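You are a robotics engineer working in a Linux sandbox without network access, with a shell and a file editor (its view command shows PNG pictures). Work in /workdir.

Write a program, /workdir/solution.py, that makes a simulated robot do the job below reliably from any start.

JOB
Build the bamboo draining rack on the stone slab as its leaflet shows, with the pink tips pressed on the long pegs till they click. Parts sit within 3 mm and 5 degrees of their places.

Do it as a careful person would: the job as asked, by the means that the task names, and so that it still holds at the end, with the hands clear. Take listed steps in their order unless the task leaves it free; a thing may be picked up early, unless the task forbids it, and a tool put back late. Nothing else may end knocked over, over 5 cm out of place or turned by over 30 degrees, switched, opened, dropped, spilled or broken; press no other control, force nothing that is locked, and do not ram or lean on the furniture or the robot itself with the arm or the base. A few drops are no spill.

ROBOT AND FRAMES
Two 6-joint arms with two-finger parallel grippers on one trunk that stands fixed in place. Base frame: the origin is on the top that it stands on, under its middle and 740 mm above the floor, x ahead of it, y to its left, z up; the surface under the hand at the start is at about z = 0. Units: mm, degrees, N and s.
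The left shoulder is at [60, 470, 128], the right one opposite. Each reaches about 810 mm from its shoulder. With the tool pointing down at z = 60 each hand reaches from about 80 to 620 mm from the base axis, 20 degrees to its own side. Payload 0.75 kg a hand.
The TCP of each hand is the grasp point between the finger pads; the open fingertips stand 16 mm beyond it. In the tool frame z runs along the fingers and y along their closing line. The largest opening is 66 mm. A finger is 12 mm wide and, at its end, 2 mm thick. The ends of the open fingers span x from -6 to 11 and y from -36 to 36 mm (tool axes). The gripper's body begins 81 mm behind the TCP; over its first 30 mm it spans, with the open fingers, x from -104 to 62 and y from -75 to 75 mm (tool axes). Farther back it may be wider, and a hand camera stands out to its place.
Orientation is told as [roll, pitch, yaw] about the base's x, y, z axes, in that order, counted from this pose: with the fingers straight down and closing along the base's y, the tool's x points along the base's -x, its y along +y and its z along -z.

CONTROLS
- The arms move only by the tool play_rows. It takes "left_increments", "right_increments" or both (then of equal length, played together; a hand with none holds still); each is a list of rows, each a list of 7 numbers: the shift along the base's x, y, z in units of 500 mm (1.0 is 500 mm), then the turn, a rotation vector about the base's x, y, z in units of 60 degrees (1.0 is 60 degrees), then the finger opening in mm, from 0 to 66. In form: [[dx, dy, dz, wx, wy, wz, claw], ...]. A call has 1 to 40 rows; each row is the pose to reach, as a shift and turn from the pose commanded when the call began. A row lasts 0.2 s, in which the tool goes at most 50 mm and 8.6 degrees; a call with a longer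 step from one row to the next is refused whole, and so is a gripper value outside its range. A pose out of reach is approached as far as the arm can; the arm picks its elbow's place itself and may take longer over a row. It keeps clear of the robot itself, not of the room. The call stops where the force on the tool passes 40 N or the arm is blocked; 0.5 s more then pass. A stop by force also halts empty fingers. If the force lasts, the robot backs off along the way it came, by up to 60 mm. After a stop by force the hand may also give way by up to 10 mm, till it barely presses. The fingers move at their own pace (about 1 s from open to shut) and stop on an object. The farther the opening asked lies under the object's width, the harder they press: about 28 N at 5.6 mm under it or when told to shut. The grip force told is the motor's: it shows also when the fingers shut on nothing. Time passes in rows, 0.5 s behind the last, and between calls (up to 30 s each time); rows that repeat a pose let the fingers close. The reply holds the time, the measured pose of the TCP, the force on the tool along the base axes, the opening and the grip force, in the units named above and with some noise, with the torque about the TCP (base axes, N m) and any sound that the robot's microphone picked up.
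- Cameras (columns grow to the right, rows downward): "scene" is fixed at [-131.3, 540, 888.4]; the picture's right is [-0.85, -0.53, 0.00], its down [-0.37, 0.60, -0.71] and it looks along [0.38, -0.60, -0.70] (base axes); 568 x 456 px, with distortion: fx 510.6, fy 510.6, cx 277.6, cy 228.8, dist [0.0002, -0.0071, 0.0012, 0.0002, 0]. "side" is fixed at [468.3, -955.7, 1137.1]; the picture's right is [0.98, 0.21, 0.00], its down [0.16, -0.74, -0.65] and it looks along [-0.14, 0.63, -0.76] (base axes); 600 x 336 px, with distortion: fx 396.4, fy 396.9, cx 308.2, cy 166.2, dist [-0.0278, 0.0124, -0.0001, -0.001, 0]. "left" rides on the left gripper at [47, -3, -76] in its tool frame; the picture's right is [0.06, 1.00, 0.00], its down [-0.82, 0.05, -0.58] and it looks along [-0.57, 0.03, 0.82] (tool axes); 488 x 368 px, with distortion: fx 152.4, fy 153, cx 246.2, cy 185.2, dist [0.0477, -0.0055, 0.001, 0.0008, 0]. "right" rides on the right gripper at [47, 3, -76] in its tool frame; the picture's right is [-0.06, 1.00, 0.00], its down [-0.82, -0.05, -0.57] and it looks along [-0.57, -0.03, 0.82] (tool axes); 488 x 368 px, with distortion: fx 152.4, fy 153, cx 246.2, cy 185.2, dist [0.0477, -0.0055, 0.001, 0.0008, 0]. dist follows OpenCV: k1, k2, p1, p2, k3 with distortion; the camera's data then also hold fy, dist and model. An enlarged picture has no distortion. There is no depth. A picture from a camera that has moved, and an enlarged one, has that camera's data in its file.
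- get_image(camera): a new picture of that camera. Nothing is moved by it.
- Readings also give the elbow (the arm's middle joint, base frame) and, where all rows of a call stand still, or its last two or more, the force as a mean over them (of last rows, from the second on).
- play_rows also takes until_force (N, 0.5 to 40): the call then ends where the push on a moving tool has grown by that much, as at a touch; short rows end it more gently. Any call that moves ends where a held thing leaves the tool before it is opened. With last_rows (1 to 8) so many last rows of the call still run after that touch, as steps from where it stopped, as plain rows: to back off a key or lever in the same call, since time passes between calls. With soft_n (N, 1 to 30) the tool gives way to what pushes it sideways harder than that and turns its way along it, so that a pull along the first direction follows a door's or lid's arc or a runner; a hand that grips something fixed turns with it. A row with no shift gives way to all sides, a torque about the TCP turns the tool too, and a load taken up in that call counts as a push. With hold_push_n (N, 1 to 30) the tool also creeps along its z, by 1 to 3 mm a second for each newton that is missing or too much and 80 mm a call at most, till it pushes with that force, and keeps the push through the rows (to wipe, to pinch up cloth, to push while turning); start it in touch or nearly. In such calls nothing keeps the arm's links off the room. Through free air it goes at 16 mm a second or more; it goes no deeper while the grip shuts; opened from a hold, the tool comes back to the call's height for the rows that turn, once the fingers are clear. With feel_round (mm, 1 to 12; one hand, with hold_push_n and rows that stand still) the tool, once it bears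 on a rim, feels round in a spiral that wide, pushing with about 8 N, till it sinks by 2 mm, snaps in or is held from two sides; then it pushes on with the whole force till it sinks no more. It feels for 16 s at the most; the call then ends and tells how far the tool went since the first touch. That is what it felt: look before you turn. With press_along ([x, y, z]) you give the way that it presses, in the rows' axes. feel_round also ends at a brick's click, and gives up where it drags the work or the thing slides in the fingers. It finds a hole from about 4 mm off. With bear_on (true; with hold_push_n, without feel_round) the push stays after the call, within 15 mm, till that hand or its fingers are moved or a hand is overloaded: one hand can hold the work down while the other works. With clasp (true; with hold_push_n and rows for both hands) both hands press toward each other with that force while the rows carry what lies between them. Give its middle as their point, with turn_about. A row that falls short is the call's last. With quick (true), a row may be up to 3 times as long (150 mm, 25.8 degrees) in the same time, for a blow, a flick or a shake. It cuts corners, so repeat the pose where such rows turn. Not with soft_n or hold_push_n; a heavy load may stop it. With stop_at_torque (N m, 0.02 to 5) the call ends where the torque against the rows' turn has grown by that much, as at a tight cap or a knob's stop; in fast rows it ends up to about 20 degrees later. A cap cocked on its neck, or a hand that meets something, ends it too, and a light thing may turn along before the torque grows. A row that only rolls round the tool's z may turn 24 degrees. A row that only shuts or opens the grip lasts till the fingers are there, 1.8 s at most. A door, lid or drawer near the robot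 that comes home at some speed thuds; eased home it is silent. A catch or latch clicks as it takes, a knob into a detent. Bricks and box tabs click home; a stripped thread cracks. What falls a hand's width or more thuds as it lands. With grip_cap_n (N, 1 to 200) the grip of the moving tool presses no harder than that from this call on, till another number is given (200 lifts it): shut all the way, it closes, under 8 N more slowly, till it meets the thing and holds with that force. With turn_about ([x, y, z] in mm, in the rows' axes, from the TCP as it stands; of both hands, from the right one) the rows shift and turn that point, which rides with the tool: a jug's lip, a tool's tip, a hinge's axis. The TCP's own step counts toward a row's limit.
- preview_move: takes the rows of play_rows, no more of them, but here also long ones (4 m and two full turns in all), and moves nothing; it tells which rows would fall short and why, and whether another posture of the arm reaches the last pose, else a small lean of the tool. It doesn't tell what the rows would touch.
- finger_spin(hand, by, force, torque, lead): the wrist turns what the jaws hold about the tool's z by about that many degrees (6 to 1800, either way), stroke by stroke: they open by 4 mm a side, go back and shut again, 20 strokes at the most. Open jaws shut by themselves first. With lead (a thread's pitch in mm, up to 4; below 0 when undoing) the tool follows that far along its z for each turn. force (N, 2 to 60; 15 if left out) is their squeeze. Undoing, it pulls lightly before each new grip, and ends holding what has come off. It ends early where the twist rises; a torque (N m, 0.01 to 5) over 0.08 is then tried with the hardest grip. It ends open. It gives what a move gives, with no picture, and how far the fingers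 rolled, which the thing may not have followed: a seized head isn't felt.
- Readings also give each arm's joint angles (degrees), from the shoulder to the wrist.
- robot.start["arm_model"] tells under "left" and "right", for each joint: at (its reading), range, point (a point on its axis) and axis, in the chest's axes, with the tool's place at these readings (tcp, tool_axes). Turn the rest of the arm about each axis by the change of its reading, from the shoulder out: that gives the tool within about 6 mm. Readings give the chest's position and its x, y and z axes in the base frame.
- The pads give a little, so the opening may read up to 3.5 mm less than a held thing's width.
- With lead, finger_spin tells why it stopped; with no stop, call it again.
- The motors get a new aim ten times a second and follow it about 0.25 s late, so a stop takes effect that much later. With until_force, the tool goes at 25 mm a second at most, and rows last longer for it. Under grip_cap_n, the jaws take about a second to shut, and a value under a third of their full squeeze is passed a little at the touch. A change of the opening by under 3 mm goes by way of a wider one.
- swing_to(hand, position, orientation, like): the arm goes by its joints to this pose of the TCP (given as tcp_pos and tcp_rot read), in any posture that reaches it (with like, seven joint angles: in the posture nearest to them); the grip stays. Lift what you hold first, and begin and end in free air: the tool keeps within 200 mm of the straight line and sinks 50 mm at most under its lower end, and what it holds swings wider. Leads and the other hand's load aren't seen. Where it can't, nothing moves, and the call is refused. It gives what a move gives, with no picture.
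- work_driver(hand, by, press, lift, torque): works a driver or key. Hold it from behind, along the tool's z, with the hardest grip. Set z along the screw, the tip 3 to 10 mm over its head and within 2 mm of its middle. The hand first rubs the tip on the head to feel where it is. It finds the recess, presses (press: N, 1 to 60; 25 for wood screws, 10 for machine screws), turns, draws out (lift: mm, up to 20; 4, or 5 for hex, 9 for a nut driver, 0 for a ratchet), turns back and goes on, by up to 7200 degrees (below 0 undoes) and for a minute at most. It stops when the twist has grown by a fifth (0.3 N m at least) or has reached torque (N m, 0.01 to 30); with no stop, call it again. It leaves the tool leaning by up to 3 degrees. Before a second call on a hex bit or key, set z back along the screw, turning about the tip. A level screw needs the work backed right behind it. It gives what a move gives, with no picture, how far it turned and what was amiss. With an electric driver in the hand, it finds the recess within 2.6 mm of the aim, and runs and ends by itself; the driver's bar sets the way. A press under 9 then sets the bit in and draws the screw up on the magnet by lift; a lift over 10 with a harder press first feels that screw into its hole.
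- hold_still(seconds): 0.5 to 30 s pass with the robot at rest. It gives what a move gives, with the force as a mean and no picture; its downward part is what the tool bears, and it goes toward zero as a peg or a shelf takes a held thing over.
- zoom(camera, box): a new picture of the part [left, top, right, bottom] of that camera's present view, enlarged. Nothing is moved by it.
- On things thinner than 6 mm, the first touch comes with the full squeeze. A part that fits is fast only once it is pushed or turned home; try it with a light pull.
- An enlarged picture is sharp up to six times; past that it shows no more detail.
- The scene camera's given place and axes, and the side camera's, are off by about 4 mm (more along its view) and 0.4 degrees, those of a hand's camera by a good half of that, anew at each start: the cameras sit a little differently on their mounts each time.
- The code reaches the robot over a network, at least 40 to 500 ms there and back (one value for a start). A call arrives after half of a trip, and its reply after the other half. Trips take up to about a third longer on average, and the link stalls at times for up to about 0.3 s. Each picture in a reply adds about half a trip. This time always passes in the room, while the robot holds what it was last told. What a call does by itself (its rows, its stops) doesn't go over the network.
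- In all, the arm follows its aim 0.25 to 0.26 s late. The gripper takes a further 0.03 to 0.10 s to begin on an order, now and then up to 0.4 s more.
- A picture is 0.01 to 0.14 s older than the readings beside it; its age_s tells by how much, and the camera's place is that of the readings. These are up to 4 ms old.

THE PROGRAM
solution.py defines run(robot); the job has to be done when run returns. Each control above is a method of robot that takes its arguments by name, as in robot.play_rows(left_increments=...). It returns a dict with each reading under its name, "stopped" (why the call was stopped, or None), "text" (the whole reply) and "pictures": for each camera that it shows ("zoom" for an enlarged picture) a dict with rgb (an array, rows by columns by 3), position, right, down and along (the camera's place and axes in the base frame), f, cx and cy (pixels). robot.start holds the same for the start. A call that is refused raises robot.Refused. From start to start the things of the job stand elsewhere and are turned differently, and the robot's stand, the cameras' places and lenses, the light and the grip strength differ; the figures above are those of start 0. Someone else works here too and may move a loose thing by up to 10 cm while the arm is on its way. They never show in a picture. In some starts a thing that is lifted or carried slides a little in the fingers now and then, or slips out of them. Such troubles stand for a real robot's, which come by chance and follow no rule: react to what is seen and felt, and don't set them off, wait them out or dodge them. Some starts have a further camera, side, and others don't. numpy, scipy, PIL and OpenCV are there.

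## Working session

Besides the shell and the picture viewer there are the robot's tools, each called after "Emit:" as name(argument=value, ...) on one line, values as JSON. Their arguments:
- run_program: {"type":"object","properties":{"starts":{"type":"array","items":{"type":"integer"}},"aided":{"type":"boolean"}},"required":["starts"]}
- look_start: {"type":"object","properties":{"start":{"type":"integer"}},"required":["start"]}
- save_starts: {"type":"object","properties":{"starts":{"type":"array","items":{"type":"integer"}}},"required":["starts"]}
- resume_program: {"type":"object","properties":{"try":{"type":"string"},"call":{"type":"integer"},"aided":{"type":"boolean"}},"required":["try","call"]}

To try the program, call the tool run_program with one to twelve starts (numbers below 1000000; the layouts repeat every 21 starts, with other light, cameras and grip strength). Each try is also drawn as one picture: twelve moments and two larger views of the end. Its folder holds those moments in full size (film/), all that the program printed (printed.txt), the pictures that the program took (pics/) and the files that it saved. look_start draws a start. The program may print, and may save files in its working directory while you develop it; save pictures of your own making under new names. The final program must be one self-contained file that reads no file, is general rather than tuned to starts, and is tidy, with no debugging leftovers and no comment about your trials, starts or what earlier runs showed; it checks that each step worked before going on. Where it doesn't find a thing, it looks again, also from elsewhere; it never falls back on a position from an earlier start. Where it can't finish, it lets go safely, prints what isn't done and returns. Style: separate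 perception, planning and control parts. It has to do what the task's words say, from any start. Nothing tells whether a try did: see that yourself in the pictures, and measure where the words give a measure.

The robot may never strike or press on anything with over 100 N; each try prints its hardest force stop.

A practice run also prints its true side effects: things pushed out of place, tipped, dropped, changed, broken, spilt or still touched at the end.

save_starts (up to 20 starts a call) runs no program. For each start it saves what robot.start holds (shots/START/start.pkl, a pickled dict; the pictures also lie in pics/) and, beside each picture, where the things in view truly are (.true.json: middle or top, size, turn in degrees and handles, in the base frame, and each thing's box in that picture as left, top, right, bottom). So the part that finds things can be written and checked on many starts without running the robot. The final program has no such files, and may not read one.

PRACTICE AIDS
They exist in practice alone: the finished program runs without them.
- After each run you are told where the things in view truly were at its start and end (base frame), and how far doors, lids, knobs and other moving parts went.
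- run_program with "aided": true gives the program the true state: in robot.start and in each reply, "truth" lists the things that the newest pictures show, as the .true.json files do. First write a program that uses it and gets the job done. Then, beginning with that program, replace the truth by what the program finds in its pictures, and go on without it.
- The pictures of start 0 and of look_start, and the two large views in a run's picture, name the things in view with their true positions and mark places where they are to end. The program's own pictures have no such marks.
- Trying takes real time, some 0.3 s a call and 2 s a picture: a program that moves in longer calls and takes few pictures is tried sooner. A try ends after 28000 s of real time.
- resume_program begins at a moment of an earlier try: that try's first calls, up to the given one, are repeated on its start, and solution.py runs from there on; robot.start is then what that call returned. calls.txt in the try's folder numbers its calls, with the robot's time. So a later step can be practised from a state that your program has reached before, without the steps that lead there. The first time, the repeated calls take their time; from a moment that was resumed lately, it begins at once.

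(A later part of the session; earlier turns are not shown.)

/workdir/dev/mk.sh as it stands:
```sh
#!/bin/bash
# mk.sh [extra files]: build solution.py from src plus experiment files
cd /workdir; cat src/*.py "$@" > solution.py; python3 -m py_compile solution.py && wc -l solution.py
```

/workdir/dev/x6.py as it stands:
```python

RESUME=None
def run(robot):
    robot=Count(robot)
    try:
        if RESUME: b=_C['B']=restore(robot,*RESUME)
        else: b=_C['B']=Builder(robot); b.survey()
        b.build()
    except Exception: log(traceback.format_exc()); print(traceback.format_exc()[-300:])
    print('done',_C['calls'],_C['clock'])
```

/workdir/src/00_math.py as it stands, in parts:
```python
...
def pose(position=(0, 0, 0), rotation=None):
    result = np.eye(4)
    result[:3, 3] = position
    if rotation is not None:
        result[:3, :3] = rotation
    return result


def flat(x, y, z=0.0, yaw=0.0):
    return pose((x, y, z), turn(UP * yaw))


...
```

```bash
cd /workdir; cat src/57_scene.py src/60_room.py src/65_grasps.py; cat dev/lib.py dev/ov.py
```

```text
# ======================================================================== perception: the scene

COUNTS = {"slab": 1, "rail": 2, "plate": 1, "bar": 4, "holder": 1, "cup": 1, "tip": 4}
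LARGE, SMALL = ("slab", "rail", "plate", "bar", "holder"), ("cup", "tip")
NOWHERE = flat(-3000, 0)
WORKTOP = np.all((GRID > (-50, -640)) & (GRID < (740, 560)), -1)


def around(frame, radius):
    """Points that span a patch round a pose."""
    return frame[:3, 3] + radius * np.vstack([np.eye(3)[:2], -np.eye(3)[:2]])


def sliding(kind, shift, angle):
    """The doubt of a thing that may have slid and turned on the table."""
    return spread((shift, shift, 0.01), (0.01, 0.01, 0.01 if HOLDS.get(kind, HOLDS["bar"]).symmetry > 2 else angle))


class Scene:
    """What is known of the table, and the ways to learn more."""

    def __init__(self, belief):
        self.belief, self.clutter = belief, np.zeros(CELLS, np.float32)

    def of_kind(self, kind):
        return [thing for thing in self.belief.things if thing.kind == kind]

    def loose(self, kind):
        return [thing for thing in self.of_kind(kind) if not thing.built]

    def family(self, root):
        """A thing with all that stands on it."""
        return [root] + [member for thing in self.belief.things if thing.parent is root for member in self.family(thing)]

    def missing(self, kinds):
        return [kind for kind in kinds if len(self.of_kind(kind)) < COUNTS[kind]]

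    def look(self, eye, points=None):
        """Fits one picture, enlarged round the points if any are given; returns the support of the things in it."""
        picture = eye.shot(None if points is None else eye.box_round(points, 3))
        return eye.observe(picture, self.belief.things)

    def view(self, eye, picture=None):
        """Fits a whole picture and keeps it for finding things."""
        picture = picture or eye.shot()
        eye.observe(picture, self.belief.things)
        return View(eye, picture)

    def close_view(self, view, frame):
        """An enlarged view of a spot, taken from where the given view was."""
        eye = view.eye
        return View(eye, eye.shot(eye.box_round(carry(frame, box_points((-35, -35, 0), (35, 35, 110), 200)), 5)), view.table)

    def create(self, kind):
        """A new thing, not yet placed; a holder comes with its pegs."""
        thing = self.belief.add(Thing(kind, NOWHERE), np.zeros(6))
        if kind == "holder":
            for peg, y in (("long peg", HOLDER_ROWS), ("short peg", -HOLDER_ROWS)):
                for x in (np.arange(4) - 1.5) * HOLDER_PITCH:
                    self.belief.add(Thing(peg, flat(x, y, HOLDER_FLOOR), thing), spread((0.7, 0.7, 0.1), (0.8, 0.8, 0.01)))
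        return thing

    def taken(self, frame, root):
        """Whether another thing stands where this one is proposed."""
        for other in self.belief.things:
            if other.parent is None and other is not root:
                inside = carry(inverse(other.pose()), frame[:3, 3])[:2]
                if np.all(np.abs(inside) < other.shape.high[:2] + 4) and (other.kind != "slab" or root.kind == "holder"):
                    return True
        return False

    def merit(self, root, frame, views):
        """Puts a thing at a pose and fits it to the views that show it best; returns how well they bear it out."""
        self.belief.put(root, None, frame, sliding(root.kind, 60, 15))
        family, marks = self.family(root), []

        def showing(view):
            pixels, shown = view.pixels(carry(frame, box_points(root.shape.low, root.shape.high, 25)))
            return shown.mean() ** 4 * view.picture.focal[0] / np.linalg.norm(view.camera()[:3, 3] - frame[:3, 3])

        for rank, view in enumerate(sorted(views, key=showing, reverse=True)[:3]):
            with view.eye.back_at(view.stance):
                if rank == 0:
                    self.belief.tie(root, view.eye.node, 6, 3)
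                support = view.eye.observe(view.picture, family)
            matches = {thing: view.agreement(self.belief.things, thing) for thing in support}
            if matches.get(root):
                values = [support[thing] * min(1, match[0] / 0.8) for thing, match in matches.items() if match]
                marks.append(((support[root] * min(1, matches[root][0] / 0.8) + np.mean(values)) / 2, matches[root][1]))
        return np.mean(marks, 0) if marks else np.zeros(2)

    def locate(self, root, frames, views_of):
        """Tries likely poses for a thing, either way round if that matters; True once one is borne out."""
        while frames:
            frame, trials = frames.pop(0), []
            if self.taken(frame, root):
                continue
            views = views_of(frame)
            before = self.belief.snapshot()
            for spin in (0, np.pi) if root.kind in ("rail", "holder") else (0,):
                merit, shading = self.merit(root, frame @ flat(0, 0, 0, spin), views)
                trials.append((merit + 0.5 * shading * (root.kind == "rail"), merit, self.belief.snapshot()))
                self.belief.restore(before)
            _, merit, state = max(trials, key=lambda trial: trial[0])
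            if merit > 0.55:
                self.belief.restore(state)
                return True
        return False

    def discover(self, kinds, views, views_of=None):
        """Adds the things of these kinds that the views show and that aren't known yet."""
        for kind in self.missing(kinds):
            frames = find(kind, views, WORKTOP)
            while frames and self.missing([kind]):
                thing = self.create(kind)
                if not self.locate(thing, frames, views_of or (lambda frame: views)):
                    for member in self.family(thing):
                        self.belief.remove(member)

    def review(self, views):
        """With the cameras now calibrated by first guesses, finds the large things anew in all views together."""
        for thing in list(self.belief.things):
            self.belief.remove(thing)
        self.belief.cov *= 2
        self.discover(LARGE, views)

# ======================================================================== planning: room to move

def finger_points():
    """One finger in slices, in tool axes, with y counted from its pad."""
    levels, slices = (-81, -57, -42, FINGERTIP_Z), []
    bounds = ((-27.5, -27.5, -22, -1), (7, 7, 5.8, 0), (24, 24, 24.5, 9), (42, 32.5, 31.5, 2))
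    for z in (FINGERTIP_Z, 8, 0, -10, -20, -31, -42, -57, -70):
        x0, y0, x1, y1 = (np.interp(z, levels, bound) for bound in bounds)
        slices.append(box_points((x0, y0, z), (x1, y1, z), 8))
    return np.vstack(slices)


FINGER_POINTS = finger_points()
BODY_POINTS = np.vstack([box_points((-33, -78, -102), (35, 78, -76), 13), box_points((-106, -25, -130), (-33, 25, -81), 17),
                         box_points((35, -12, -92), (64, 12, -69), 12), box_points((-42, -42, -230), (40, 42, -125), 28)])


def gripper_points(opening):
    finger = FINGER_POINTS + (0, opening / 2, 0)
    return np.vstack([finger, finger * (1, -1, 1), BODY_POINTS])


def raised(frame, height):
    return pose(UP * height) @ frame


class Terrain:
    """The height of everything on the table, on a grid, grown sideways by several margins."""

    MARGINS, WEIGHTS = (3, 6, 9, 15, 24), np.array([20, 5, 2, 0.7, 0.3])

    def __init__(self, solids, clutter):
        height = np.zeros(CELLS, np.float32)
        for corners in sorted(solids, key=lambda corners: corners[:, 2].max()):
            outline = np.rint(16 * (corners[:, 1::-1] - CORNER[::-1]) / CELL).astype(np.int32)
            cv2.fillConvexPoly(height, cv2.convexHull(outline), float(corners[:, 2].max()), cv2.LINE_8, 4)
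        height = np.maximum(height, clutter)
        self.grown = np.array([cv2.dilate(height, disc(margin / CELL)) for margin in self.MARGINS])

    def depths(self, points):
        """For each margin, how far the lowest of the points lies under the terrain."""
        rows, columns = cells_of(points)
        return np.max(self.grown[:, rows, columns] - points[:, 2], 1)

    def crowding(self, points):
        """Nought where the points have room, more as they come near things or into them."""
        return float(self.WEIGHTS @ np.clip(self.depths(points) / 12, 0, 3))

    def lift(self, points):
        """How far the points have to rise to pass well over everything."""
        return float(self.depths(points)[-1]) + 16


def route(arm, terrain, points, goal):
    """True tool poses to a goal: straight up, across above everything, straight down."""
    start = arm.tool()
    first, last = arm.joints_for(start), arm.joints_for(goal)
    sweep = np.linalg.norm(carry(goal, points) - carry(start, points), axis=1).max()
    count = int(max(sweep / 36, np.abs(last - first).max() / (7 * DEG))) + 1
    tools = [start] + [arm.tool_at(first + (last - first) * i / count) for i in range(1, count)] + [goal]
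    for _ in range(2):
        levels = np.array([tool[2, 3] + terrain.lift(carry(tool, points)) for tool in tools])
        levels[[0, -1]] = np.maximum(levels[[0, -1]], (start[2, 3], goal[2, 3]))
        levels = np.maximum(levels, np.maximum(np.r_[levels[1:], levels[-1]], np.r_[levels[0], levels[:-1]]))
        levels = np.minimum(np.maximum.accumulate(levels), np.maximum.accumulate(levels[::-1])[::-1])
        tools = [arm.chain.within_reach(raised(tool, min(level, 330) - tool[2, 3])) for tool, level in zip(tools, levels)]
    return rise(arm, start, tools[0][2, 3]) + tools + rise(arm, goal, tools[-1][2, 3])[::-1] + [goal]


def rise(arm, tool, level):
    """Poses from just above the tool's up to a level, in steps that start gently."""
    height = level - tool[2, 3]
    steps = [step for step in (6, 16, 32, 55, 85, 120, 160, 200, 240, 280) if step < height] + [height] * (height > 3)
    return [arm.chain.within_reach(raised(tool, step)) for step in steps]

# ======================================================================== planning: grasps

# How a kind of part is held: fingertip height over its foot, its width, offsets along it,
# tilts about the closing line (degrees), and how many turns leave it looking the same.
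Hold = namedtuple("Hold", "height width offsets tilts symmetry")
HOLDS = {"rail": Hold(5, 22, (18,), (0, 15, -15), 1),
         "bar": Hold(5, 20, (0, 16, -16, 32, -32), (0, 15, 30, -15), 2),
         "plate": Hold(3.5, 58, (0,), (0, 15, 30, -15), 2),
         "long peg": Hold(92, 12, (0,), (0, 12, 24, 34), 24),
         "short peg": Hold(54, 12, (0,), (0, 12, 24, 34), 24),
         "tip": Hold(4, 2 * TIP_RADIUS, (0,), (0, 12, 24, 34), 24),
         "cup": Hold(78, 2 * CUP_RADIUS, (0,), (0, 12, 24, 34), 24)}
FAR, HOVER = 1e3, 25.0

# A way to move a part: the arm, the tool's pose in the part's frame, and the turn that the part ends with.
Move = namedtuple("Move", "cost arm thing grasp spin")


def grasp_of(hold, offset, tilt, yaw):
    fingertips = flat(0, 0, hold.height, yaw) @ pose((offset, 0, 0), turn((0, -tilt * DEG, 0)) @ TOOL_DOWN)
    return fingertips @ pose((-FINGERTIP_X, 0, -FINGERTIP_Z))


def opening_for(terrain, tool, hold):
    """The widest of a few openings round a part for which the fingers have room."""
    openings = np.minimum(hold.width + np.array([20, 15, 10]), WIDE_OPEN)
    room = [np.count_nonzero(terrain.depths(carry(tool, gripper_points(opening)))[:2] < 1) for opening in openings]
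    return float(openings[np.argmax(room)])


def view_pose(arm, bearing, radius, tilt, height):
    """A tool pose by its bearing toward the middle of the table (degrees), its radius from the shoulder and its tilt."""
    swung = flat(*arm.chain.shoulder[:2], height, -np.sign(arm.chain.shoulder[1]) * bearing * DEG)
    return swung @ pose((radius, 0, 0), turn((0, -tilt * DEG, 0)) @ TOOL_DOWN)


def outline_points(shape):
    """Points round a part, in its own frame."""
    return box_points(shape.low, shape.high, 12)


def awkwardness(chain, tool):
    """Nought for an easy posture, FAR for one that the arm can't hold steadily."""
    stretch, q = chain.stretch(tool), chain.joints(tool)
    wrist = tool[:3, 3] - chain.hand * tool[:3, 2] - chain.shoulder
    if stretch > 0.95 or chain.margin(q) < 4 * DEG or q[4] < 18 * DEG or abs(q[3]) > 100 * DEG or np.hypot(*wrist[:2]) < 120:
        return FAR
    return (max(0, stretch - 0.87) / 0.04) ** 2 + max(0, 1 - chain.margin(q) / (20 * DEG)) + 0.4 * abs(q[3]) + 0.1 * abs(q[5])


class Planner:
    """Chooses arms, grasps and resting places."""

    def __init__(self, arms, scene):
        self.arms, self.scene = arms, scene
        self.fixtures = [column(0, 0, 54, 0, 70), column(0, 0, 22, 0, 300)]
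        self.beyond_robot = np.linalg.norm(GRID, axis=-1) > 75
        for arm in arms:
            x, y, z = arm.chain.shoulder
            self.fixtures += [column(x, y, 103, 0, 20), column(x, y, 70, 0, z)]
            self.beyond_robot &= np.linalg.norm(GRID - (x, y), axis=-1) > 160

    def terrain(self, without=None):
        things = [thing for thing in self.scene.belief.things if thing is not without]
        solids = self.fixtures + [solid for thing in things for solid in solids_of(thing)]
        return Terrain(solids, self.scene.clutter * self.beyond_robot)

    @staticmethod
    def costs(arm, terrain, kind, frame):
        """The cost of each grasp of a part at a pose, by style (offset and tilt) and by yaw."""
        hold, shape = HOLDS[kind], SHAPES[kind]
        yaws = np.arange(max(hold.symmetry, 2)) * 2 * np.pi / max(hold.symmetry, 2)
        grasps = [[grasp_of(hold, offset, tilt, yaw) for yaw in yaws] for offset in hold.offsets for tilt in hold.tilts]
        table = np.full((len(grasps), len(yaws)), FAR)
        if np.linalg.norm(frame[:2, 3] - arm.chain.shoulder[:2]) > 760:
            return table, grasps, yaws
        gripper, own = gripper_points(min(hold.width + 10, WIDE_OPEN)), carry(frame, outline_points(shape))
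        for style, index in np.ndindex(*table.shape):
            tool = frame @ grasps[style][index]
            cost = awkwardness(arm.chain, tool)
            if cost < FAR:
                points = carry(tool, gripper)
                lift = max(terrain.lift(np.vstack([points, own])), shape.high[2] - hold.height + HOVER)
                short = arm.chain.stretch(raised(tool, lift)) - 0.95
                table[style, index] = cost + terrain.crowding(points) + (max(short, 0) / 0.02) ** 2
        styles = [abs(offset) / 25 + (tilt / 26) ** 2 + 0.6 * (tilt < 0) for offset in hold.offsets for tilt in hold.tilts]
        return table + np.array(styles)[:, None] / 2, grasps, yaws

    @staticmethod
    def join(arm, thing, here, there):
        """The cheapest move from the costs of its two ends."""
        (first, grasps, yaws), last = here, there[0]
        total = first[:, :, None] + last[:, None, :]
        if HOLDS[thing.kind].symmetry == 1:
            total = total + FAR * (1 - np.eye(len(yaws)))
        style, start, end = np.unravel_index(np.argmin(total), total.shape)
        return Move(total[style, start, end], arm, thing, grasps[style][start], yaws[end] - yaws[start])

    def moves(self, things, frames):
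        """For each goal pose, the best move there of each of the things by each arm, cheapest first."""
        kind, around, found = things[0].kind, self.terrain(), [[] for _ in frames]
        starts = [self.terrain(thing) for thing in things]
        for arm in self.arms:
            ends = [self.costs(arm, starts[0] if len(things) == 1 else around, kind, frame) for frame in frames]
            for thing, terrain in zip(things, starts):
                here = self.costs(arm, terrain, kind, thing.pose())
                for options, there in zip(found, ends):
                    options.append(self.join(arm, thing, here, there))
        return [sorted(options, key=lambda move: move.cost) for options in found]

    def detour(self, thing, goal):
        """A free place on the table from which the part can go on to its goal: total cost, move and pose."""
        terrain, kind = self.terrain(thing), thing.kind
        starts = [self.costs(arm, terrain, kind, thing.pose()) for arm in self.arms]
        ends = [self.costs(arm, terrain, kind, goal) for arm in self.arms]
        giver, taker = (int(np.argmin([table.min() for table, _, _ in tables])) for tables in (starts, ends))
        shoulders = np.array([self.arms[index].chain.shoulder[:2] for index in (giver, taker)])
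        spots = np.mgrid[90:560:20, -440:441:20].reshape(2, -1).T
        spots = spots[np.argsort(np.abs(np.linalg.norm(spots[:, None] - shoulders, axis=2) - 380).max(1))]
        outline, best, tried = outline_points(thing.shape), (FAR, None, None), 0
        for x, y in spots[:400]:
            for yaw in np.arange(0, 180, 30 if HOLDS[kind].symmetry <= 2 else 180) * DEG:
                frame = flat(x, y, 0, yaw)
                if tried < 30 and terrain.depths(carry(frame, outline))[-2] < 1:
                    tried += 1
                    rests = [self.costs(self.arms[index], terrain, kind, frame) for index in (giver, taker)]
                    move = self.join(self.arms[giver], thing, starts[giver], rests[0])
                    total = move.cost + self.join(self.arms[taker], thing, rests[1], ends[taker]).cost
                    total += 1.5 * (terrain.depths(carry(frame, outline))[-1] > 1)
                    best = min(best, (total, move, frame), key=lambda option: option[0])
        return best

    def vantage(self, spot, height, used=()):
        """An arm and a tool pose from which its camera sees a spot well, if possible not from a place used before."""
        terrain, gripper, best = self.terrain(), gripper_points(WIDE_OPEN), (np.inf, None, None)
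        for arm in self.arms:
            if arm.held is None:
                bearing = np.arctan2(*(spot - arm.chain.shoulder)[1::-1])
                for swing, tilt, ahead in itertools.product((0, 45, -45, 90, -90, 140, -140), (0, 14, 28), (0, 70, 150)):
                    tool = flat(*spot[:2], height, bearing + swing * DEG) @ pose((-ahead, 0, 0), turn((0, -tilt * DEG, 0)) @ TOOL_DOWN)
                    camera = tool @ arm.eye.node.value
                    seen = carry(inverse(camera), spot)
                    sight = spot + (0, 0, 25) + np.linspace(0.1, 0.9, 17)[:, None] * (camera[:3, 3] - spot)
                    cost = (0.3 * awkwardness(arm.chain, tool) + max(terrain.lift(carry(tool, gripper)), 0) / 10 + ahead / 150
                            + 6 * abs(seen[1] / seen[2] + 0.4) + 3 * (terrain.depths(sight)[0] > 0) + abs(swing) / 200
                            + sum(3 * (np.linalg.norm(camera[:3, 3] - other) < 90) for other in used))
                    best = min(best, (cost, arm, tool), key=lambda option: option[0])
        return best[1:]
import os; os.environ['OMP_NUM_THREADS']='1'; os.environ['OPENBLAS_NUM_THREADS']='1'
import sys,json,glob,pickle,time,numpy as np,cv2
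from PIL import Image
for _f in sorted(glob.glob('/workdir/src/*.py')): exec(compile(open(_f).read(),_f,'exec'))
np.set_printoptions(precision=2,suppress=True,linewidth=170)
def rd(r,side): return pose(r[side+'_tcp_pos'],Rotation.from_euler('xyz',r[side+'_tcp_rot'],degrees=True).as_matrix()@TOOL_DOWN)
def sheet(ims,cols,f='/tmp/m.png'):
    h=max(i.shape[0] for i in ims);w=max(i.shape[1] for i in ims)
    W=np.zeros((h*((len(ims)+cols-1)//cols),w*cols,3),np.uint8)
    for j,i in enumerate(ims): W[j//cols*h:j//cols*h+i.shape[0],j%cols*w:j%cols*w+i.shape[1]]=i
    Image.fromarray(W).save(f)
def plot(series,f='/tmp/m.png',w=1500,h=150):
    ims=[]
    for name,ys in series:
        ys=[np.asarray(y,float) for y in ys]; lo=min(np.nanmin(y) for y in ys); hi=max(np.nanmax(y) for y in ys)+1e-9
        im=np.full((h,w,3),255,np.uint8); cv2.rectangle(im,(0,0),(w-1,h-1),(0,0,0))
        Y=lambda v:int(h-8-(v-lo)/(hi-lo)*(h-16))
        if lo<0<hi: cv2.line(im,(0,Y(0)),(w,Y(0)),(200,200,200))
        for y,c in zip(ys,[(0,0,255),(255,0,0),(0,160,0),(200,0,200),(0,170,170),(120,120,0)]):
            pts=[(int(10+i*(w-20)/max(1,len(y)-1)),Y(v)) for i,v in enumerate(y) if np.isfinite(v)]
            for a,b in zip(pts,pts[1:]): cv2.line(im,a,b,c,1,cv2.LINE_AA)
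            for a in pts: cv2.circle(im,a,2,c,-1)
        cv2.putText(im,f'{name} [{lo:.2f},{hi:.2f}]',(4,14),0,.5,(0,0,0)); ims.append(im)
    sheet(ims,1,f)
def truth(k):
    th={}
    for f in glob.glob(f'/workdir/shots/{k}/pics/*.true.json'):
        for t in json.load(open(f))['things']: th[(t['name'],tuple(t['centre']))]=t
    return truth_of(th.values())
def truth_of(things):
    out=[];pegs=[]
    for t in things:
        n=t['name'];c=t['centre'];y=t['yaw']*DEG
        kind={'drip slab':'slab','notched rail':'rail','cross bar':'bar','cup plate':'plate','chopstick cup':'cup','peg tip':'tip'}.get(n,n)
        if kind not in SHAPES: continue
        if kind in('bar','plate'): y+=np.pi/2
        out.append([kind,flat(c[0],c[1],t['foot_top_z'][0],y)])
        if 'peg' in kind: pegs.append((c[0],c[1],y))
    if len(pegs)==8:
        m=np.mean(pegs,0); out.append(['holder',flat(m[0],m[1],0,m[2]+np.pi/2)])
    return out
def overlay(belief,picture,camera,wanted=None,k=1.5,text=''):
    im=cv2.resize(picture.rgb,None,fx=k,fy=k,interpolation=cv2.INTER_CUBIC)
    m=cv2.resize(picture.hidden,None,fx=k,fy=k,interpolation=cv2.INTER_NEAREST)>0
    im[m,2]=np.minimum(im[m,2].astype(int)+60,255)
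    e=belief.edges(picture,camera,wanted or belief.things)
    if len(e):
        off,st=e.search(4); met=np.any((st>0)&(np.abs(off)<.4+2.2*e.noise[:,None]),1)
        for px,ok in zip(e.pixels,met): cv2.circle(im,tuple((((px+.5)*k-.5)*16).astype(int)),16,(0,255,0) if ok else (255,0,0),-1,cv2.LINE_AA,4)
    cv2.putText(im,text,(4,im.shape[0]-8),0,.5,(255,255,0))
    return im
def survey_log(k): return pickle.load(open(f'/workdir/runs/{"011" if k<10 else "012"}_start{k}/log.pkl','rb'))
class Replay:
    def __init__(s,start,log): s.start=start; s.log=log; s.i=0
    def next(s): s.i+=1; return s.log[s.i-1][2]
    def get_image(s,**k): return s.next()
    def zoom(s,**k): return s.next()
def replay(k,each):
    S,log=survey_log(k); rob=Replay(S,log); B=Belief(); arms={s:Arm(rob,B,s) for s in('right','left')}; cal=[]
    while rob.i<len(log):
        n,kw,r=log[rob.i]
        if n=='play_rows':
            side=list(kw)[0].split('_')[0]; rob.i+=1; arms[side].eye.follow(reading(r,side),r[side+'_grip_width'])
        elif n=='zoom': cal.append(arms[kw['camera']].eye.calibrate())
        else: a=arms[kw['camera']]; each(B,a,a.eye.shot())
    return B,arms,cal
def views(k):
    cams=pickle.load(open('/workdir/dev/views.pkl','rb'))[k]; out=[]
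    replay(k,lambda B,arm,pic:out.append(pic)); return list(zip(out,cams))
import sys,cv2,numpy as np
d=sys.argv[1]; ns=[int(x) for x in sys.argv[2:]]
ims=[cv2.imread(f'/workdir/runs/{d}/ov/{n:03}.jpg') for n in ns]; cols=3 if len(ims)>4 else 2
h=max(i.shape[0] for i in ims);w=max(i.shape[1] for i in ims)
W=np.zeros((h*((len(ims)+cols-1)//cols),w*cols,3),np.uint8)
for j,i in enumerate(ims): W[j//cols*h:j//cols*h+i.shape[0],j%cols*w:j%cols*w+i.shape[1]]=i
if W.shape[1]>1600: W=cv2.resize(W,None,fx=1600/W.shape[1],fy=1600/W.shape[1],interpolation=cv2.INTER_AREA)
cv2.imwrite('/tmp/m.png',W)
```

```bash
cd /workdir; python3 - <<'E'
import re
def sub(f,a,b):
    s=open(f).read(); assert s.count(a)==1,(f,a,s.count(a)); open(f,'w').write(s.replace(a,b))
sub('src/60_room.py','[height] * (height > 3)','[height] * int(height > 3)')
sub('src/57_scene.py','NOWHERE = flat(-3000, 0)','NOWHERE = flat(-3000, 0, 0, -np.pi / 2)')
sub('src/57_scene.py','''            for spin in (0, np.pi) if root.kind in ("rail", "holder") else (0,):
''','''            as_before = np.pi * (frame[:3, 0] @ root.pose()[:3, 0] < 0)
            for spin in (0, np.pi) if root.kind in ("rail", "holder") else (as_before,):
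''')
E
cat > dev/sub.py <<'E'
def sub(f,a,b):
    f='/workdir/'+f; s=open(f).read(); assert s.count(a)==1,(f,a,s.count(a)); open(f,'w').write(s.replace(a,b))
E
dev/mk.sh dev/dbg.py dev/x6.py
```

```text
2133 solution.py
```

Emit:
run_program(starts=[5], aided=true)

```text
start 5: the program ran to its end; ended at 882 s after 353 calls; force stops 0; side effects: dr tip3 is still touched; picture: runs/015_start5/film.png
truly, at the start (base frame, mm): drip slab middle [300.0, -135.0, 11.0], turned -90.0 degrees; notched rail middle [418.0, -200.0, 19.0], turned -89.0 degrees; notched rail middle [484.0, -171.0, 19.0], turned -86.0 degrees; cross bar middle [216.0, 148.0, 10.0], turned -18.0 degrees; cross bar middle [282.0, 131.0, 10.0], turned -176.0 degrees; cross bar middle [52.0, 158.0, 10.0], turned 18.0 degrees; cross bar middle [358.0, 114.0, 10.0], turned 2.0 degrees; long peg middle [248.0, -361.0, 69.0], turned -91.0 degrees; long peg middle [289.0, -361.0, 69.0], turned -91.0 degrees; long peg middle [330.0, -362.0, 69.0], turned -91.0 degrees; long peg middle [371.0, -363.0, 69.0], turned -91.0 degrees; short peg middle [247.0, -405.0, 46.0], turned -91.0 degrees; short peg middle [288.0, -405.0, 46.0], turned -91.0 degrees; short peg middle [329.0, -406.0, 46.0], turned -91.0 degrees; short peg middle [370.0, -407.0, 46.0], turned -91.0 degrees; cup plate middle [457.0, 86.0, 7.0], turned -13.0 degrees
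truly, at the end (base frame, mm): drip slab middle [300.0, -135.0, 11.0], turned -90.0 degrees; notched rail middle [350.0, -135.0, 33.0], turned -90.0 degrees; notched rail middle [250.0, -135.0, 33.0], turned -90.0 degrees; cross bar middle [300.0, -136.0, 34.0], turned 90.0 degrees; cross bar middle [300.0, -45.0, 34.0], turned -90.0 degrees; cross bar middle [300.0, -91.0, 34.0], turned 90.0 degrees; cross bar middle [300.0, 0.0, 34.0], turned -90.0 degrees; long peg middle [351.0, 13.0, 121.0], turned -35.0 degrees; long peg middle [350.0, -45.0, 83.0], turned -28.0 degrees; long peg middle [250.0, 0.0, 83.0], turned -33.0 degrees; long peg middle [250.0, -46.0, 83.0], turned -13.0 degrees; short peg middle [244.0, -409.0, 46.0], turned -89.0 degrees; short peg middle [285.0, -408.0, 46.0], turned -89.0 degrees; short peg middle [326.0, -408.0, 46.0], turned -89.0 degrees; short peg middle [368.0, -407.0, 46.0], turned -89.0 degrees; cup plate middle [300.0, -231.0, 45.0], turned -90.0 degrees
 g
    r=f(*a,**k)
  File "solution.py", line 1936, in insert
    self.sight_held(arm, mouth)
    ~~~~~~~~~~~~~~~^^^^^^^^^^^^
  File "solution.py", line 1897, in sight_held
    raise Trouble(f"the {thing.kind} can't be made out in the hand")
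<run_path>.Trouble: the tip can't be made out in the hand

done 353 880.2
```

```bash
cd /workdir; cut -c1-200 runs/015_start5/log.txt | grep -v '^    look' | head -120
```

```text
   merit slab [ 309. -114.] [ 0.48 -0.34]
   merit slab [ 246. -474.] [0.15 0.01]
   merit slab [ 237. -348.] [ 0.51 -0.02]
   merit holder [ 312. -366.] [0.92 0.24]
   merit holder [ 312. -366.] [0.63 0.25]
   merit slab [ 309. -150.] [0.85 0.14]
   merit rail [ 426. -198.] [0.41 0.54]
   merit rail [ 426. -198.] [0.88 0.8 ]
   merit rail [474. -72.] [0.12 0.04]
   merit rail [474. -72.] [0.1  0.07]
   merit plate [414.  48.] [0.26 0.23]
   merit plate [462.  72.] [0.79 0.74]
   merit bar [360. 102.] [0.89 0.72]
   merit bar [ 558. -162.] [ 0.16 -0.07]
   merit bar [ 618. -144.] [0.2  0.14]
   merit bar [ 396. -378.] [0.01 0.1 ]
   merit bar [486. -96.] [0.63 0.35]
   merit bar [294. 120.] [0.95 0.8 ]
   merit bar [ 60. 156.] [0.92 0.8 ]
   merit rail [ 492. -174.] [0.36 0.4 ]
   merit rail [ 492. -174.] [0.78 0.87]
   merit slab [ 300. -132.] [0.88 0.49]
   merit rail [ 480. -162.] [0.45 0.26]
   merit rail [ 480. -162.] [0.88 0.78]
   merit rail [ 414. -192.] [0.48 0.23]
   merit rail [ 414. -192.] [0.91 0.79]
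   merit plate [450.  84.] [0.97 0.81]
   merit bar [ 48. 156.] [0.87 0.83]
   merit bar [276. 126.] [0.83 0.82]
   merit bar [216. 150.] [0.72 0.79]
   merit bar [354. 114.] [0.81 0.86]
   merit holder [ 312. -378.] [0.89 0.03]
   merit holder [ 312. -378.] [0.62 0.08]
   merit cup [ 582. -447.] [0.97 0.76]
   merit tip [ 204. -450.] [1.   0.85]
   merit tip [ 111. -219.] [1.  0.9]
   merit tip [ 519. -396.] [1.   0.85]
   merit tip [ 375. -483.] [1.   0.91]
SURVEYED missing []
== checkpoint 49 ('rail',)
PICK c49 t96 right rail at [ 416. -198.    0.] cost 1.2 tilt 0 yaw 92 spin 0
   glide w42.1 F[ 2.  1. -0.] off[0.38 1.29 1.36]
   glide w42.1 F[ 2.  1. -1.] off[0.07 1.21 1.02]
   glide w42.1 F[-0.  0. -0.] off[-1.42 -0.27 -0.91]
  held [-0.41  0.   -0.8   0.   -0.23  0.  ] w21.6 F[-2. -1. -0.] off[-1.4  -0.47 -0.8 ]
 INSERT [ 0. 50. 14.] stretch 0.79 w21.6 F[-0.  0. -2.] err[ 1.87 -0.31 23.06 -0.14 -0.66  0.15]
   glide w21.6 F[-1. -2. -2.] err[-0.48  0.62 15.54  0.39  0.62 -0.05]
   glide w21.6 F[-1. -1. -1.] err[ 0.93  0.49  9.53 -0.05 -0.16 -0.05]
   glide w21.6 F[ 0. -2. -1.] err[-0.13 -0.46  8.54 -0.15 -0.25 -0.05]
   glide w21.6 F[ 2.  3. -1.] err[-1.1   0.74  7.73  0.16  0.13  0.08]
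   glide w21.6 F[ 2.  2. -1.] err[-0.06 -0.53  8.3  -0.15 -0.15  0.05]
   lower 4.0 w21.6 F[-0. -1. -1.] err[-0.16  0.06  6.41  0.05  0.14 -0.01]
   feel w21.6 F[-1.  0. -3.] err[-0.36 -0.61  1.76 -0.28 -0.32 -0.12]
   lower 0 w21.6 F[ 0. -1. -1.] err[-1.04 -0.26  0.4   0.04  0.16 -0.07]
  inserted True w21.6 F[ 0. -1. -1.] err[-1.04 -0.26  0.4   0.04  0.16 -0.07]
  released
  RESULT rail [-0.18 -1.55  0.33 -2.53 -0.06 -0.07] true-belief [ 2.21 -0.27] z[14.0, 51.0]
== checkpoint 73 ('rail',)
PICK c73 t165 right rail at [ 483. -169.   -0.] cost 1.3 tilt 0 yaw 94 spin 0
   glide w41.5 F[1. 1. 1.] off[ 1.26  1.33 -0.22]
   glide w41.7 F[3. 3. 1.] off[-1.47 -1.46 -4.23]
   glide w41.4 F[ 3.  1. -1.] off[-0.95 -1.14 -2.54]
  held [-0.57  0.   -2.47  0.    0.02 -0.  ] w21.6 F[2. 2. 0.] off[-0.87 -0.64 -2.46]
 INSERT [  0. -50.  14.] stretch 0.70 w21.6 F[ 1.  1. -2.] err[ 0.32  2.59 28.33  0.34  0.39 -0.07]
   glide w21.6 F[ 0. -1. -1.] err[ 0.65 -0.15 15.    0.25  0.06  0.03]
   glide w21.6 F[-0.  1.  0.] err[-1.53  0.27 10.31  0.19  0.35 -0.04]
   glide w21.6 F[-1. -0. -2.] err[ 0.28 -0.62 10.71 -0.05 -0.25  0.23]
   glide w21.6 F[ 0.  0. -1.] err[-0.77 -1.21  9.25 -0.23  0.07  0.05]
   glide w21.6 F[ 0. -1. -1.] err[ 1.6  -0.21  8.44  0.04 -0.25  0.06]
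   lower 4.0 w21.6 F[-1. -1. -1.] err[0.13 0.19 4.52 0.04 0.05 0.09]
   lower 0 w21.6 F[0. 2. 2.] err[0.02 0.1  0.11 0.13 0.16 0.04]
  inserted True w21.6 F[0. 2. 2.] err[0.02 0.1  0.11 0.13 0.16 0.04]
  released
  RESULT rail [ 0.15 -1.2   0.42 -2.65  0.02 -0.02] true-belief [1.97 0.7 ] z[14.0, 51.0]
== checkpoint 95 ('rail',)
== checkpoint 95 ('bar',)
PICK c95 t218 right bar at [212. 148.  -0.] cost 1.9 tilt 30 yaw 72 spin 0
   glide w39.8 F[-0. -1. -0.] off[-1.07  0.02  1.58]
   glide w39.8 F[ 0. -0. -0.] off[-1.52  0.22  0.14]
   glide w39.8 F[1. 4. 1.] off[-0.27  0.76 -1.11]
  held [ 0.06  0.   -1.22  0.   -0.03  0.  ] w19.4 F[0. 1. 1.] off[ 0.15  0.65 -1.03]
 INSERT [ 0.  0. 24.] stretch 0.83 w19.4 F[ 1.  1. -2.] err[ 0.3   1.89 32.19 -0.26  1.81  0.47]
   glide w19.4 F[ 2.  0. -1.] err[ 1.14 -1.23 19.4  -0.36  0.74  0.16]
   glide w19.4 F[3. 2. 0.] err[ 1.24 -0.31 17.79  0.12 -0.1   0.01]
   glide w19.4 F[ 1.  1. -0.] err[-0.81 -0.8  16.49  0.05 -0.   -0.02]
   glide w19.4 F[-2. -2. -1.] err[-0.19 -0.15 18.19  0.04 -0.    0.16]
   glide w19.4 F[-1. -1. -2.] err[-0.28  1.   16.88  0.22 -0.11 -0.03]
   lower 10.0 w19.4 F[-0. -0.  0.] err[ 0.86  0.98 10.62  0.22 -0.1   0.11]
   lower 0 w19.4 F[-1.  1.  4.] err[ 1.1   0.09 -0.35 -0.02 -0.57  0.27]
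  inserted True w19.4 F[-1.  1.  4.] err[ 1.1   0.09 -0.35 -0.02 -0.57  0.27]
  released
  RESULT bar [ 0.2  -0.28 -0.22 -0.06  0.    0.12] true-belief [2.37 0.2 ] z[24.0, 44.0]
== checkpoint 117 ('bar',)
PICK c117 t273 right bar at [ 48. 157.  -0.] cost 3.5 tilt 30 yaw 108 spin 0
   glide w40.0 F[ 1. -2. -1.] off[-0.08 -0.34 -1.76]
  held [-0.17 -0.   -1.01 -0.    0.41  0.  ] w19.1 F[0. 2. 0.] off[-0.51  0.23 -1.01]
 INSERT [-45.   0.  24.] stretch 0.87 w19.1 F[-1. -1. -1.] err[ 0.66 -2.18 31.55 -1.35  0.62 -0.07]
   glide w19.1 F[-2. -2. -1.] err[-0.39 -1.16 19.44 -0.19  0.26 -0.  ]
   glide w19.1 F[-0.  0. -0.] err[ 1.25  0.66 18.16  0.3  -0.28 -0.08]
   glide w19.1 F[-1. -1.  0.] err[ 1.25  0.14 16.36  0.06 -0.07 -0.12]
   glide w19.1 F[ 0.  0. -0.] err[ 1.    0.57 16.34  0.14  0.03 -0.08]
   glide w19.1 F[-1. -1. -1.] err[ 0.95 -0.32 15.08 -0.03 -0.06 -0.05]
   lower 10.0 w19.1 F[-0. -1. -1.] err[ 0.21  0.13  8.67 -0.02  0.15  0.09]
   lower 0 w19.1 F[0. 0. 4.] err[ 0.54 -0.13 -0.32 -0.28 -0.43  0.33]
  inserted True w19.1 F[0. 0. 4.] err[ 0.54 -0.13 -0.32 -0.28 -0.43  0.33]
  released
  RESULT bar [-0.41 -0.34 -0.19 -0.36 -0.04  0.1 ] true-belief [1.58 0.13] z[24.0, 44.0]
== checkpoint 137 ('bar',)
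PICK c137 t323 left bar at [278. 131.  -0.] cost 3.5 tilt 15 yaw -85 spin 0
   glide w40.1 F[ 1. -1. -0.] off[ 0.85 -1.12  3.61]
   glide w40.1 F[ 0. -1. -1.] off[-0.92  0.17 -0.2 ]
  held [-0.71 -0.   -0.07 -0.   -0.16 -0.  ] w18.9 F[-1.  1.  1.] off[-1.23  0.57 -0.28]
 INSERT [-90.   0.  24.] stretch 0.94 w18.9 F[ 0. -0. -1.] err[ 1.08  1.56 25.86  1.36 -1.58  0.85]
   glide w18.9 F[ 1. -1. -2.] err[ 0.14  1.38 13.37  0.69 -0.78  0.28]
   glide w18.9 F[ 1. -3. -1.] err[-0.17 -0.34 15.99  0.19 -0.14 -0.01]
   lower 10.0 w18.9 F[-0.  1. -1.] err[ 1.83  1.09 13.06 -0.29 -0.07  0.28]
   feel w18.9 F[ 0.  2. -0.] err[-0.12  1.96 12.46  0.19  0.25  0.21]
  inserted False w18.9 F[ 0.  2. -0.] err[-0.12  1.96 12.46  0.19  0.25  0.21]
 INSERT [-90.   0.  24.] stretch 0.94 w18.9 F[ 1. -4. -1.] err[ 1.88  0.09 31.62  0.17 -0.    0.23]
   glide w18.9 F[ 0. -1. -1.] err[ 1.31  0.53 18.6  -0.19 -0.11  0.06]
```

View /workdir/runs/015_start5/film.png

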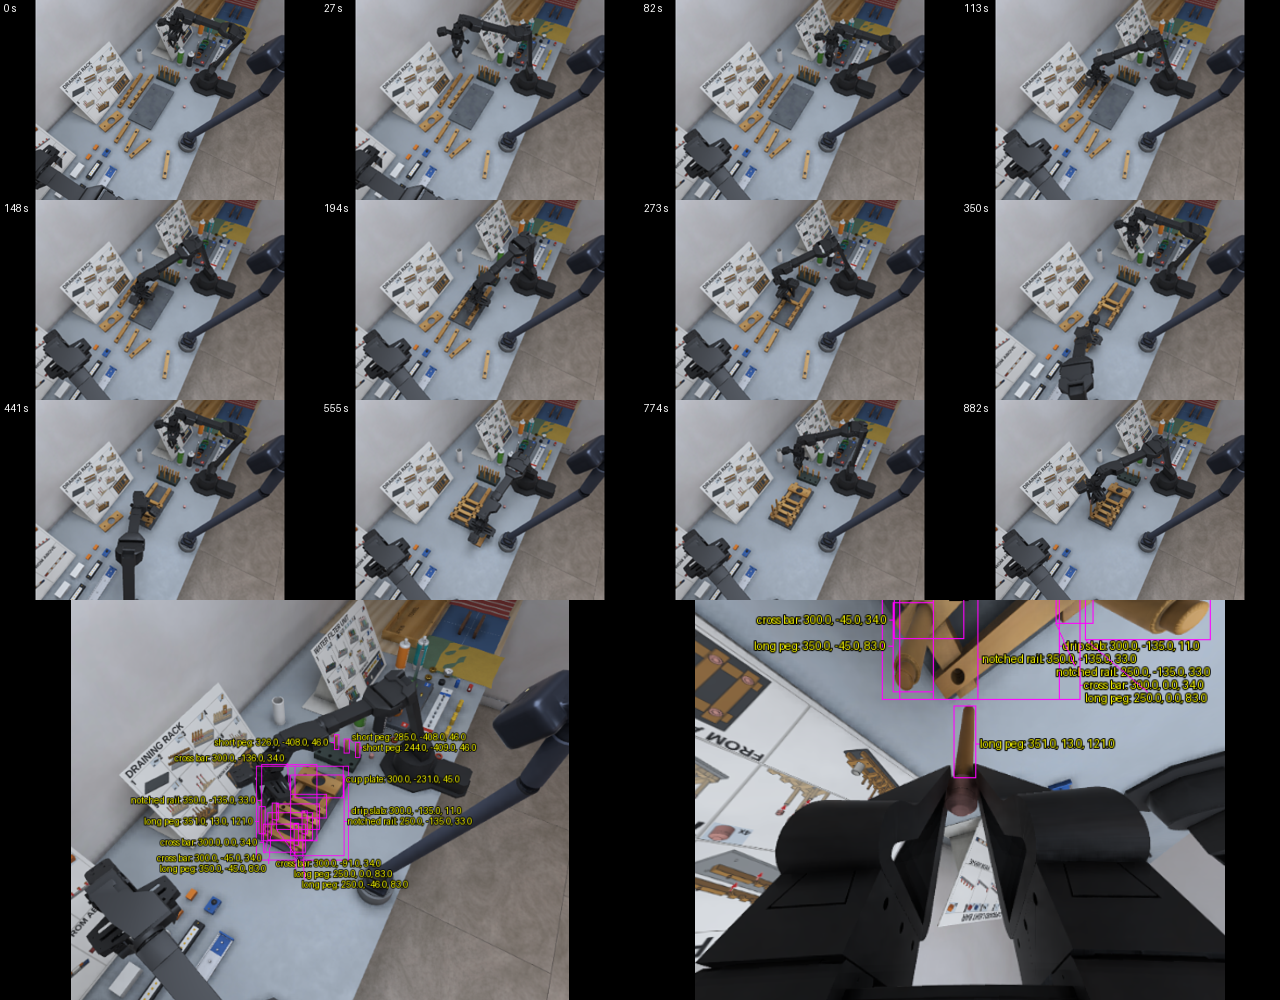

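```bash
cd /workdir; cut -c1-170 runs/015_start5/log.txt | grep -v '^    look' | sed -n '121,400p' | grep -v glide
```

```text
   lower 10.0 w18.9 F[ 2. -5.  0.] err[-0.3  -1.21  7.29 -0.08 -0.12 -0.19]
   lower 0 w18.9 F[ 1. -3.  5.] err[-0.69 -0.8  -0.26 -0.17  0.26  0.01]
  inserted True w18.9 F[ 1. -3.  5.] err[-0.69 -0.8  -0.26 -0.17  0.26  0.01]
  released
  RESULT bar [ 0.25 -0.57  0.13 -0.23  0.59 -0.1 ] true-belief [ 1.21 -0.62] z[24.0, 44.0]
== checkpoint 168 ('bar',)
PICK c168 t410 left bar at [355. 115.  -0.] cost 1.3 tilt 0 yaw -88 spin 180
  held [-0.54 -0.   -0.44  0.    0.03  0.  ] w19.2 F[ 0. -1. -0.] off[ 0.01  0.55 -0.47]
 INSERT [-135.    0.   24.] stretch 0.91 w19.2 F[ 2. -2. -0.] err[ 0.95 -1.18 30.27 -1.35 -0.87  0.07]
   lower 10.0 w19.2 F[ 1.  1. -1.] err[ 0.14 -0.72 10.73  0.23  0.08  0.03]
   lower 0 w19.2 F[-1.  1. -1.] err[ 0.3  -0.1   3.08  0.64  0.07 -0.14]
   feel w19.2 F[ 2. -2.  0.] err[ 0.34 -0.09  0.01  0.23  0.18 -0.23]
  inserted True w19.2 F[ 2. -2.  0.] err[ 0.34 -0.09  0.01  0.23  0.18 -0.23]
  released
  RESULT bar [-0.19  0.08  0.5   0.38  0.77 -0.19] true-belief [ 2.13 -0.41] z[24.0, 44.0]
== checkpoint 191 ('bar',)
== checkpoint 191 ('plate',)
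PICK c191 t472 left plate at [454.  87.  -0.] cost 1.0 tilt 15 yaw -102 spin 180
  held [-0.32 -0.   -0.9  -0.   -0.12 -0.  ] w56.8 F[-1.  1.  0.] off[-0.9   0.3  -0.98]
 SETDOWN [150.  20.   0.] -90.00000000000001
   lower -1 w56.8 F[-0. -0.  1.] off[-0.85 -3.41  3.43]
  released
== checkpoint 209 ('plate',)
PICK c209 t520 right plate at [149.  19.  -0.] cost 0.2 tilt 0 yaw 90 spin -180
  held [-3.39  0.   -2.47  0.   -0.84  0.  ] w56.9 F[-0. -2. -0.] off[-0.34 -3.42 -2.42]
 INSERT [95.  0. 38.] stretch 0.63 w56.9 F[ 2.  2. -0.] err[-0.36 -2.21 37.44  0.19  0.7   0.06]
   lower 9.0 w56.9 F[0. 1. 0.] err[-0.19 -0.46  9.01 -0.05  0.01 -0.09]
   lower 0 w56.9 F[-0.  0. -0.] err[ 0.68  0.77 -0.52  0.03  0.06  0.21]
  inserted True w56.9 F[-0.  0. -0.] err[ 0.68  0.77 -0.52  0.03  0.06  0.21]
  released
  RESULT plate [ 0.73  0.74 -0.11  0.32 -0.32  0.28] true-belief [ 1.15 -0.54] z[38.0, 52.0]
== checkpoint 235 ('plate',)
== checkpoint 235 ('long peg',)
PICK c235 t592 right long peg at [ 249. -361.    6.] cost 0.9 tilt 12 yaw 15 spin 135
  held [-0.84  0.   -0.68 -0.   -0.09 -0.02] w10.4 F[-1. -1. -2.] off[-1.35 -1.32 -2.49]
 INSERT [-135.   50.   20.] stretch 0.93 w10.4 F[-0.  0. -0.] err[ 0.99 -2.99 28.66 -0.04  0.73  0.07]
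   lower 20.0 w10.4 F[ 0.  0. -0.] err[-0.43  0.27 19.37  0.01 -0.18  0.01]
   lower 0 w10.4 F[-1. -0. -1.] err[-1.7  -0.06 -0.47 -0.04  0.11  0.09]
  inserted True w10.4 F[-1. -0. -1.] err[-1.7  -0.06 -0.47 -0.04  0.11  0.09]
  released
  RESULT long peg [-1.08  0.    0.01 -0.12  0.48  0.07] true-belief [ 2.48 -0.42] z[20.0, 145.0]
== checkpoint 259 ('long peg',)
PICK c259 t652 right long peg at [ 289. -361.    6.] cost 0.3 tilt 12 yaw 14 spin 150
  held [ 0.23  0.    0.12 -0.01  0.12 -0.04] w10.6 F[-2.  0. -1.] off[-2.5  -0.6  -2.53]
 INSERT [-90.  50.  20.] stretch 0.87 w10.6 F[ 0.  0. -1.] err[-0.55 -1.15 35.03  0.41  0.39 -0.01]
   lower 20.0 w10.6 F[-1.  1.  0.] err[ 1.27  0.23 21.92 -0.05 -0.24  0.31]
   lower 0 w10.6 F[-0. -0.  0.] err[-0.47 -0.42  1.8  -0.36 -0.11  0.45]
   feel w10.6 F[ 0.  0. -0.] err[-0.33  0.06 -0.35 -0.15  0.32  0.08]
  inserted True w10.6 F[ 0.  0. -0.] err[-0.33  0.06 -0.35 -0.15  0.32  0.08]
  released
  RESULT long peg [ 0.47 -0.12 -0.15 -0.1  -0.11  0.09] true-belief [ 2.32 -0.94] z[20.0, 145.0]
== checkpoint 281 ('long peg',)
PICK c281 t711 right long peg at [ 331. -362.    6.] cost 0.3 tilt 12 yaw 15 spin 150
  held [-1.48  0.   -0.66 -0.06 -0.24 -0.3 ] w10.7 F[-3. -2. -1.] off[-0.98 -1.57 -1.38]
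 INSERT [-135.  -50.   20.] stretch 0.86 w10.7 F[ 0. -2. -1.] err[-0.02  0.73 38.01  0.35  0.13  0.1 ]
   lower 20.0 w10.7 F[-0. -2. -1.] err[-1.74  0.46 19.44 -0.09  0.14 -0.1 ]
   lower 0 w10.7 F[0. 1. 3.] err[-2.24 -0.76 -0.61 -0.48  0.27  0.21]
  inserted True w10.7 F[0. 1. 3.] err[-2.24 -0.76 -0.61 -0.48  0.27  0.21]
  released
  RESULT long peg [-1.82 -0.94 -0.99 -0.43  0.69  0.21] true-belief [2.91 0.49] z[20.0, 145.0]
== checkpoint 302 ('long peg',)
PICK c302 t761 right long peg at [ 371. -363.    6.] cost 0.0 tilt 0 yaw 16 spin 165
  held [-1.97 -0.   -0.94 -0.   -0.57  0.01] w10.7 F[-2. -1. -2.] off[-1.18 -1.26 -0.11]
 INSERT [-90. -50.  20.] stretch 0.87 w10.7 F[1. 1. 0.] err[ 0.93 -1.29 38.73  0.37  0.18 -0.2 ]
   lower 20.0 w10.7 F[0. 1. 0.] err[ 1.27 -0.21 20.04  0.05 -0.29  0.14]
   lower 0 w10.7 F[0. 2. 4.] err[ 1.42 -0.91  0.49 -0.24 -0.28  0.13]
  inserted True w10.7 F[0. 2. 4.] err[ 1.42 -0.91  0.49 -0.24 -0.28  0.13]
  released
  RESULT long peg [ 1.48 -0.13  0.71  0.14 -0.13  0.14] true-belief [ 1.82 -2.03] z[20.0, 145.0]
== checkpoint 326 ('long peg',)
== checkpoint 326 ('tip',)
PICK c326 t822 right tip at [ 519. -394.   -0.] cost 2.9 tilt 24 yaw 15 spin 0
  held [ 0.89  0.   -0.09  0.01  0.44  0.02] w15.8 F[-1. -0.  0.] off[0.68 0.67 0.28]
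 INSERT [  0.   0. 115.] stretch 0.86 w15.8 F[-1. -2. -2.] err[ 1.71 -1.44 24.53 -0.14  0.12 -0.43]
   lower 6.0 w15.8 F[-1. -0. -1.] err[-1.11  0.02  7.7   0.02 -0.14  0.17]
   lower 0 w15.8 F[ 0. -0.  5.] err[ 0.22 -0.55  5.37 -0.21 -0.38  0.19]
   !! 342 None ['heard: snap']
   press w15.8 F[-1.  0.  5.] err[-1.05 -1.98  2.19 -0.57  0.06  0.17] [ 0.    1.    0.69 -0.06  0.18  0.04]
   press w15.8 F[ 2.  2. 11.] err[-0.59 -2.45  1.11 -0.89  0.21  0.35] [-0.02  1.25  1.34 -0.22  0.42  0.13]
   press w15.8 F[ 2.  3. 15.] err[-2.23 -3.94  0.68 -1.29  0.34  0.4 ] [-0.03  1.99  1.32 -0.22  0.84  0.07]
   press w15.8 F[-1. -1. 19.] err[-4.3  -5.23  0.09 -1.7   0.97  0.45] [-0.04  2.46  1.84 -0.33  0.51  0.03]
   press w15.8 F[-0.  1. 23.] err[-4.39 -6.42 -0.11 -2.37  0.95  0.79] [-0.13  2.95  2.25 -0.12  0.85  0.18]
   press w15.8 F[ 0.  1. 25.] err[-7.77 -7.46 -5.11 -2.73  1.79  0.72] [-0.19  3.41  1.98 -0.26  1.14 -0.05]
   press w14.0 F[-1.  1. 22.] err[-12.07  -8.41 -15.24  -3.6    3.55   1.23] [-0.33  3.14  2.09 -0.28  0.74  0.23]
  inserted False w14.0 F[-1.  1. 22.] err[-12.07  -8.41 -15.24  -3.6    3.55   1.23]
 INSERT [  0.   0. 115.] stretch 0.87 w13.9 F[-1.  1. -1.] err[-0.12  0.72 23.06 -0.26  0.71  0.09]
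Traceback (most recent call last):
  File "solution.py", line 2131, in run
    b.build()
    ~~~~~~~^^
  File "solution.py", line 2009, in build
    if not self.advance(kind):
           ~~~~~~~~~~~~^^^^^^
  File "solution.py", line 2081, in g
    r=f(*a,**k)
  File "solution.py", line 2001, in advance
    self.fit(move, seats[index])
    ~~~~~~~~^^^^^^^^^^^^^^^^^^^^
  File "solution.py", line 1967, in fit
    if self.insert(arm, seat):
       ~~~~~~~~~~~^^^^^^^^^^^
  File "solution.py", line 2081, in g
    r=f(*a,**k)
  File "solution.py", line 1936, in insert
    self.sight_held(arm, mouth)
    ~~~~~~~~~~~~~~~^^^^^^^^^^^^
  File "solution.py", line 1897, in sight_held
    raise Trouble(f"the {thing.kind} can't be made out in the hand")
<run_path>.Trouble: the tip can't be made out in the hand
```

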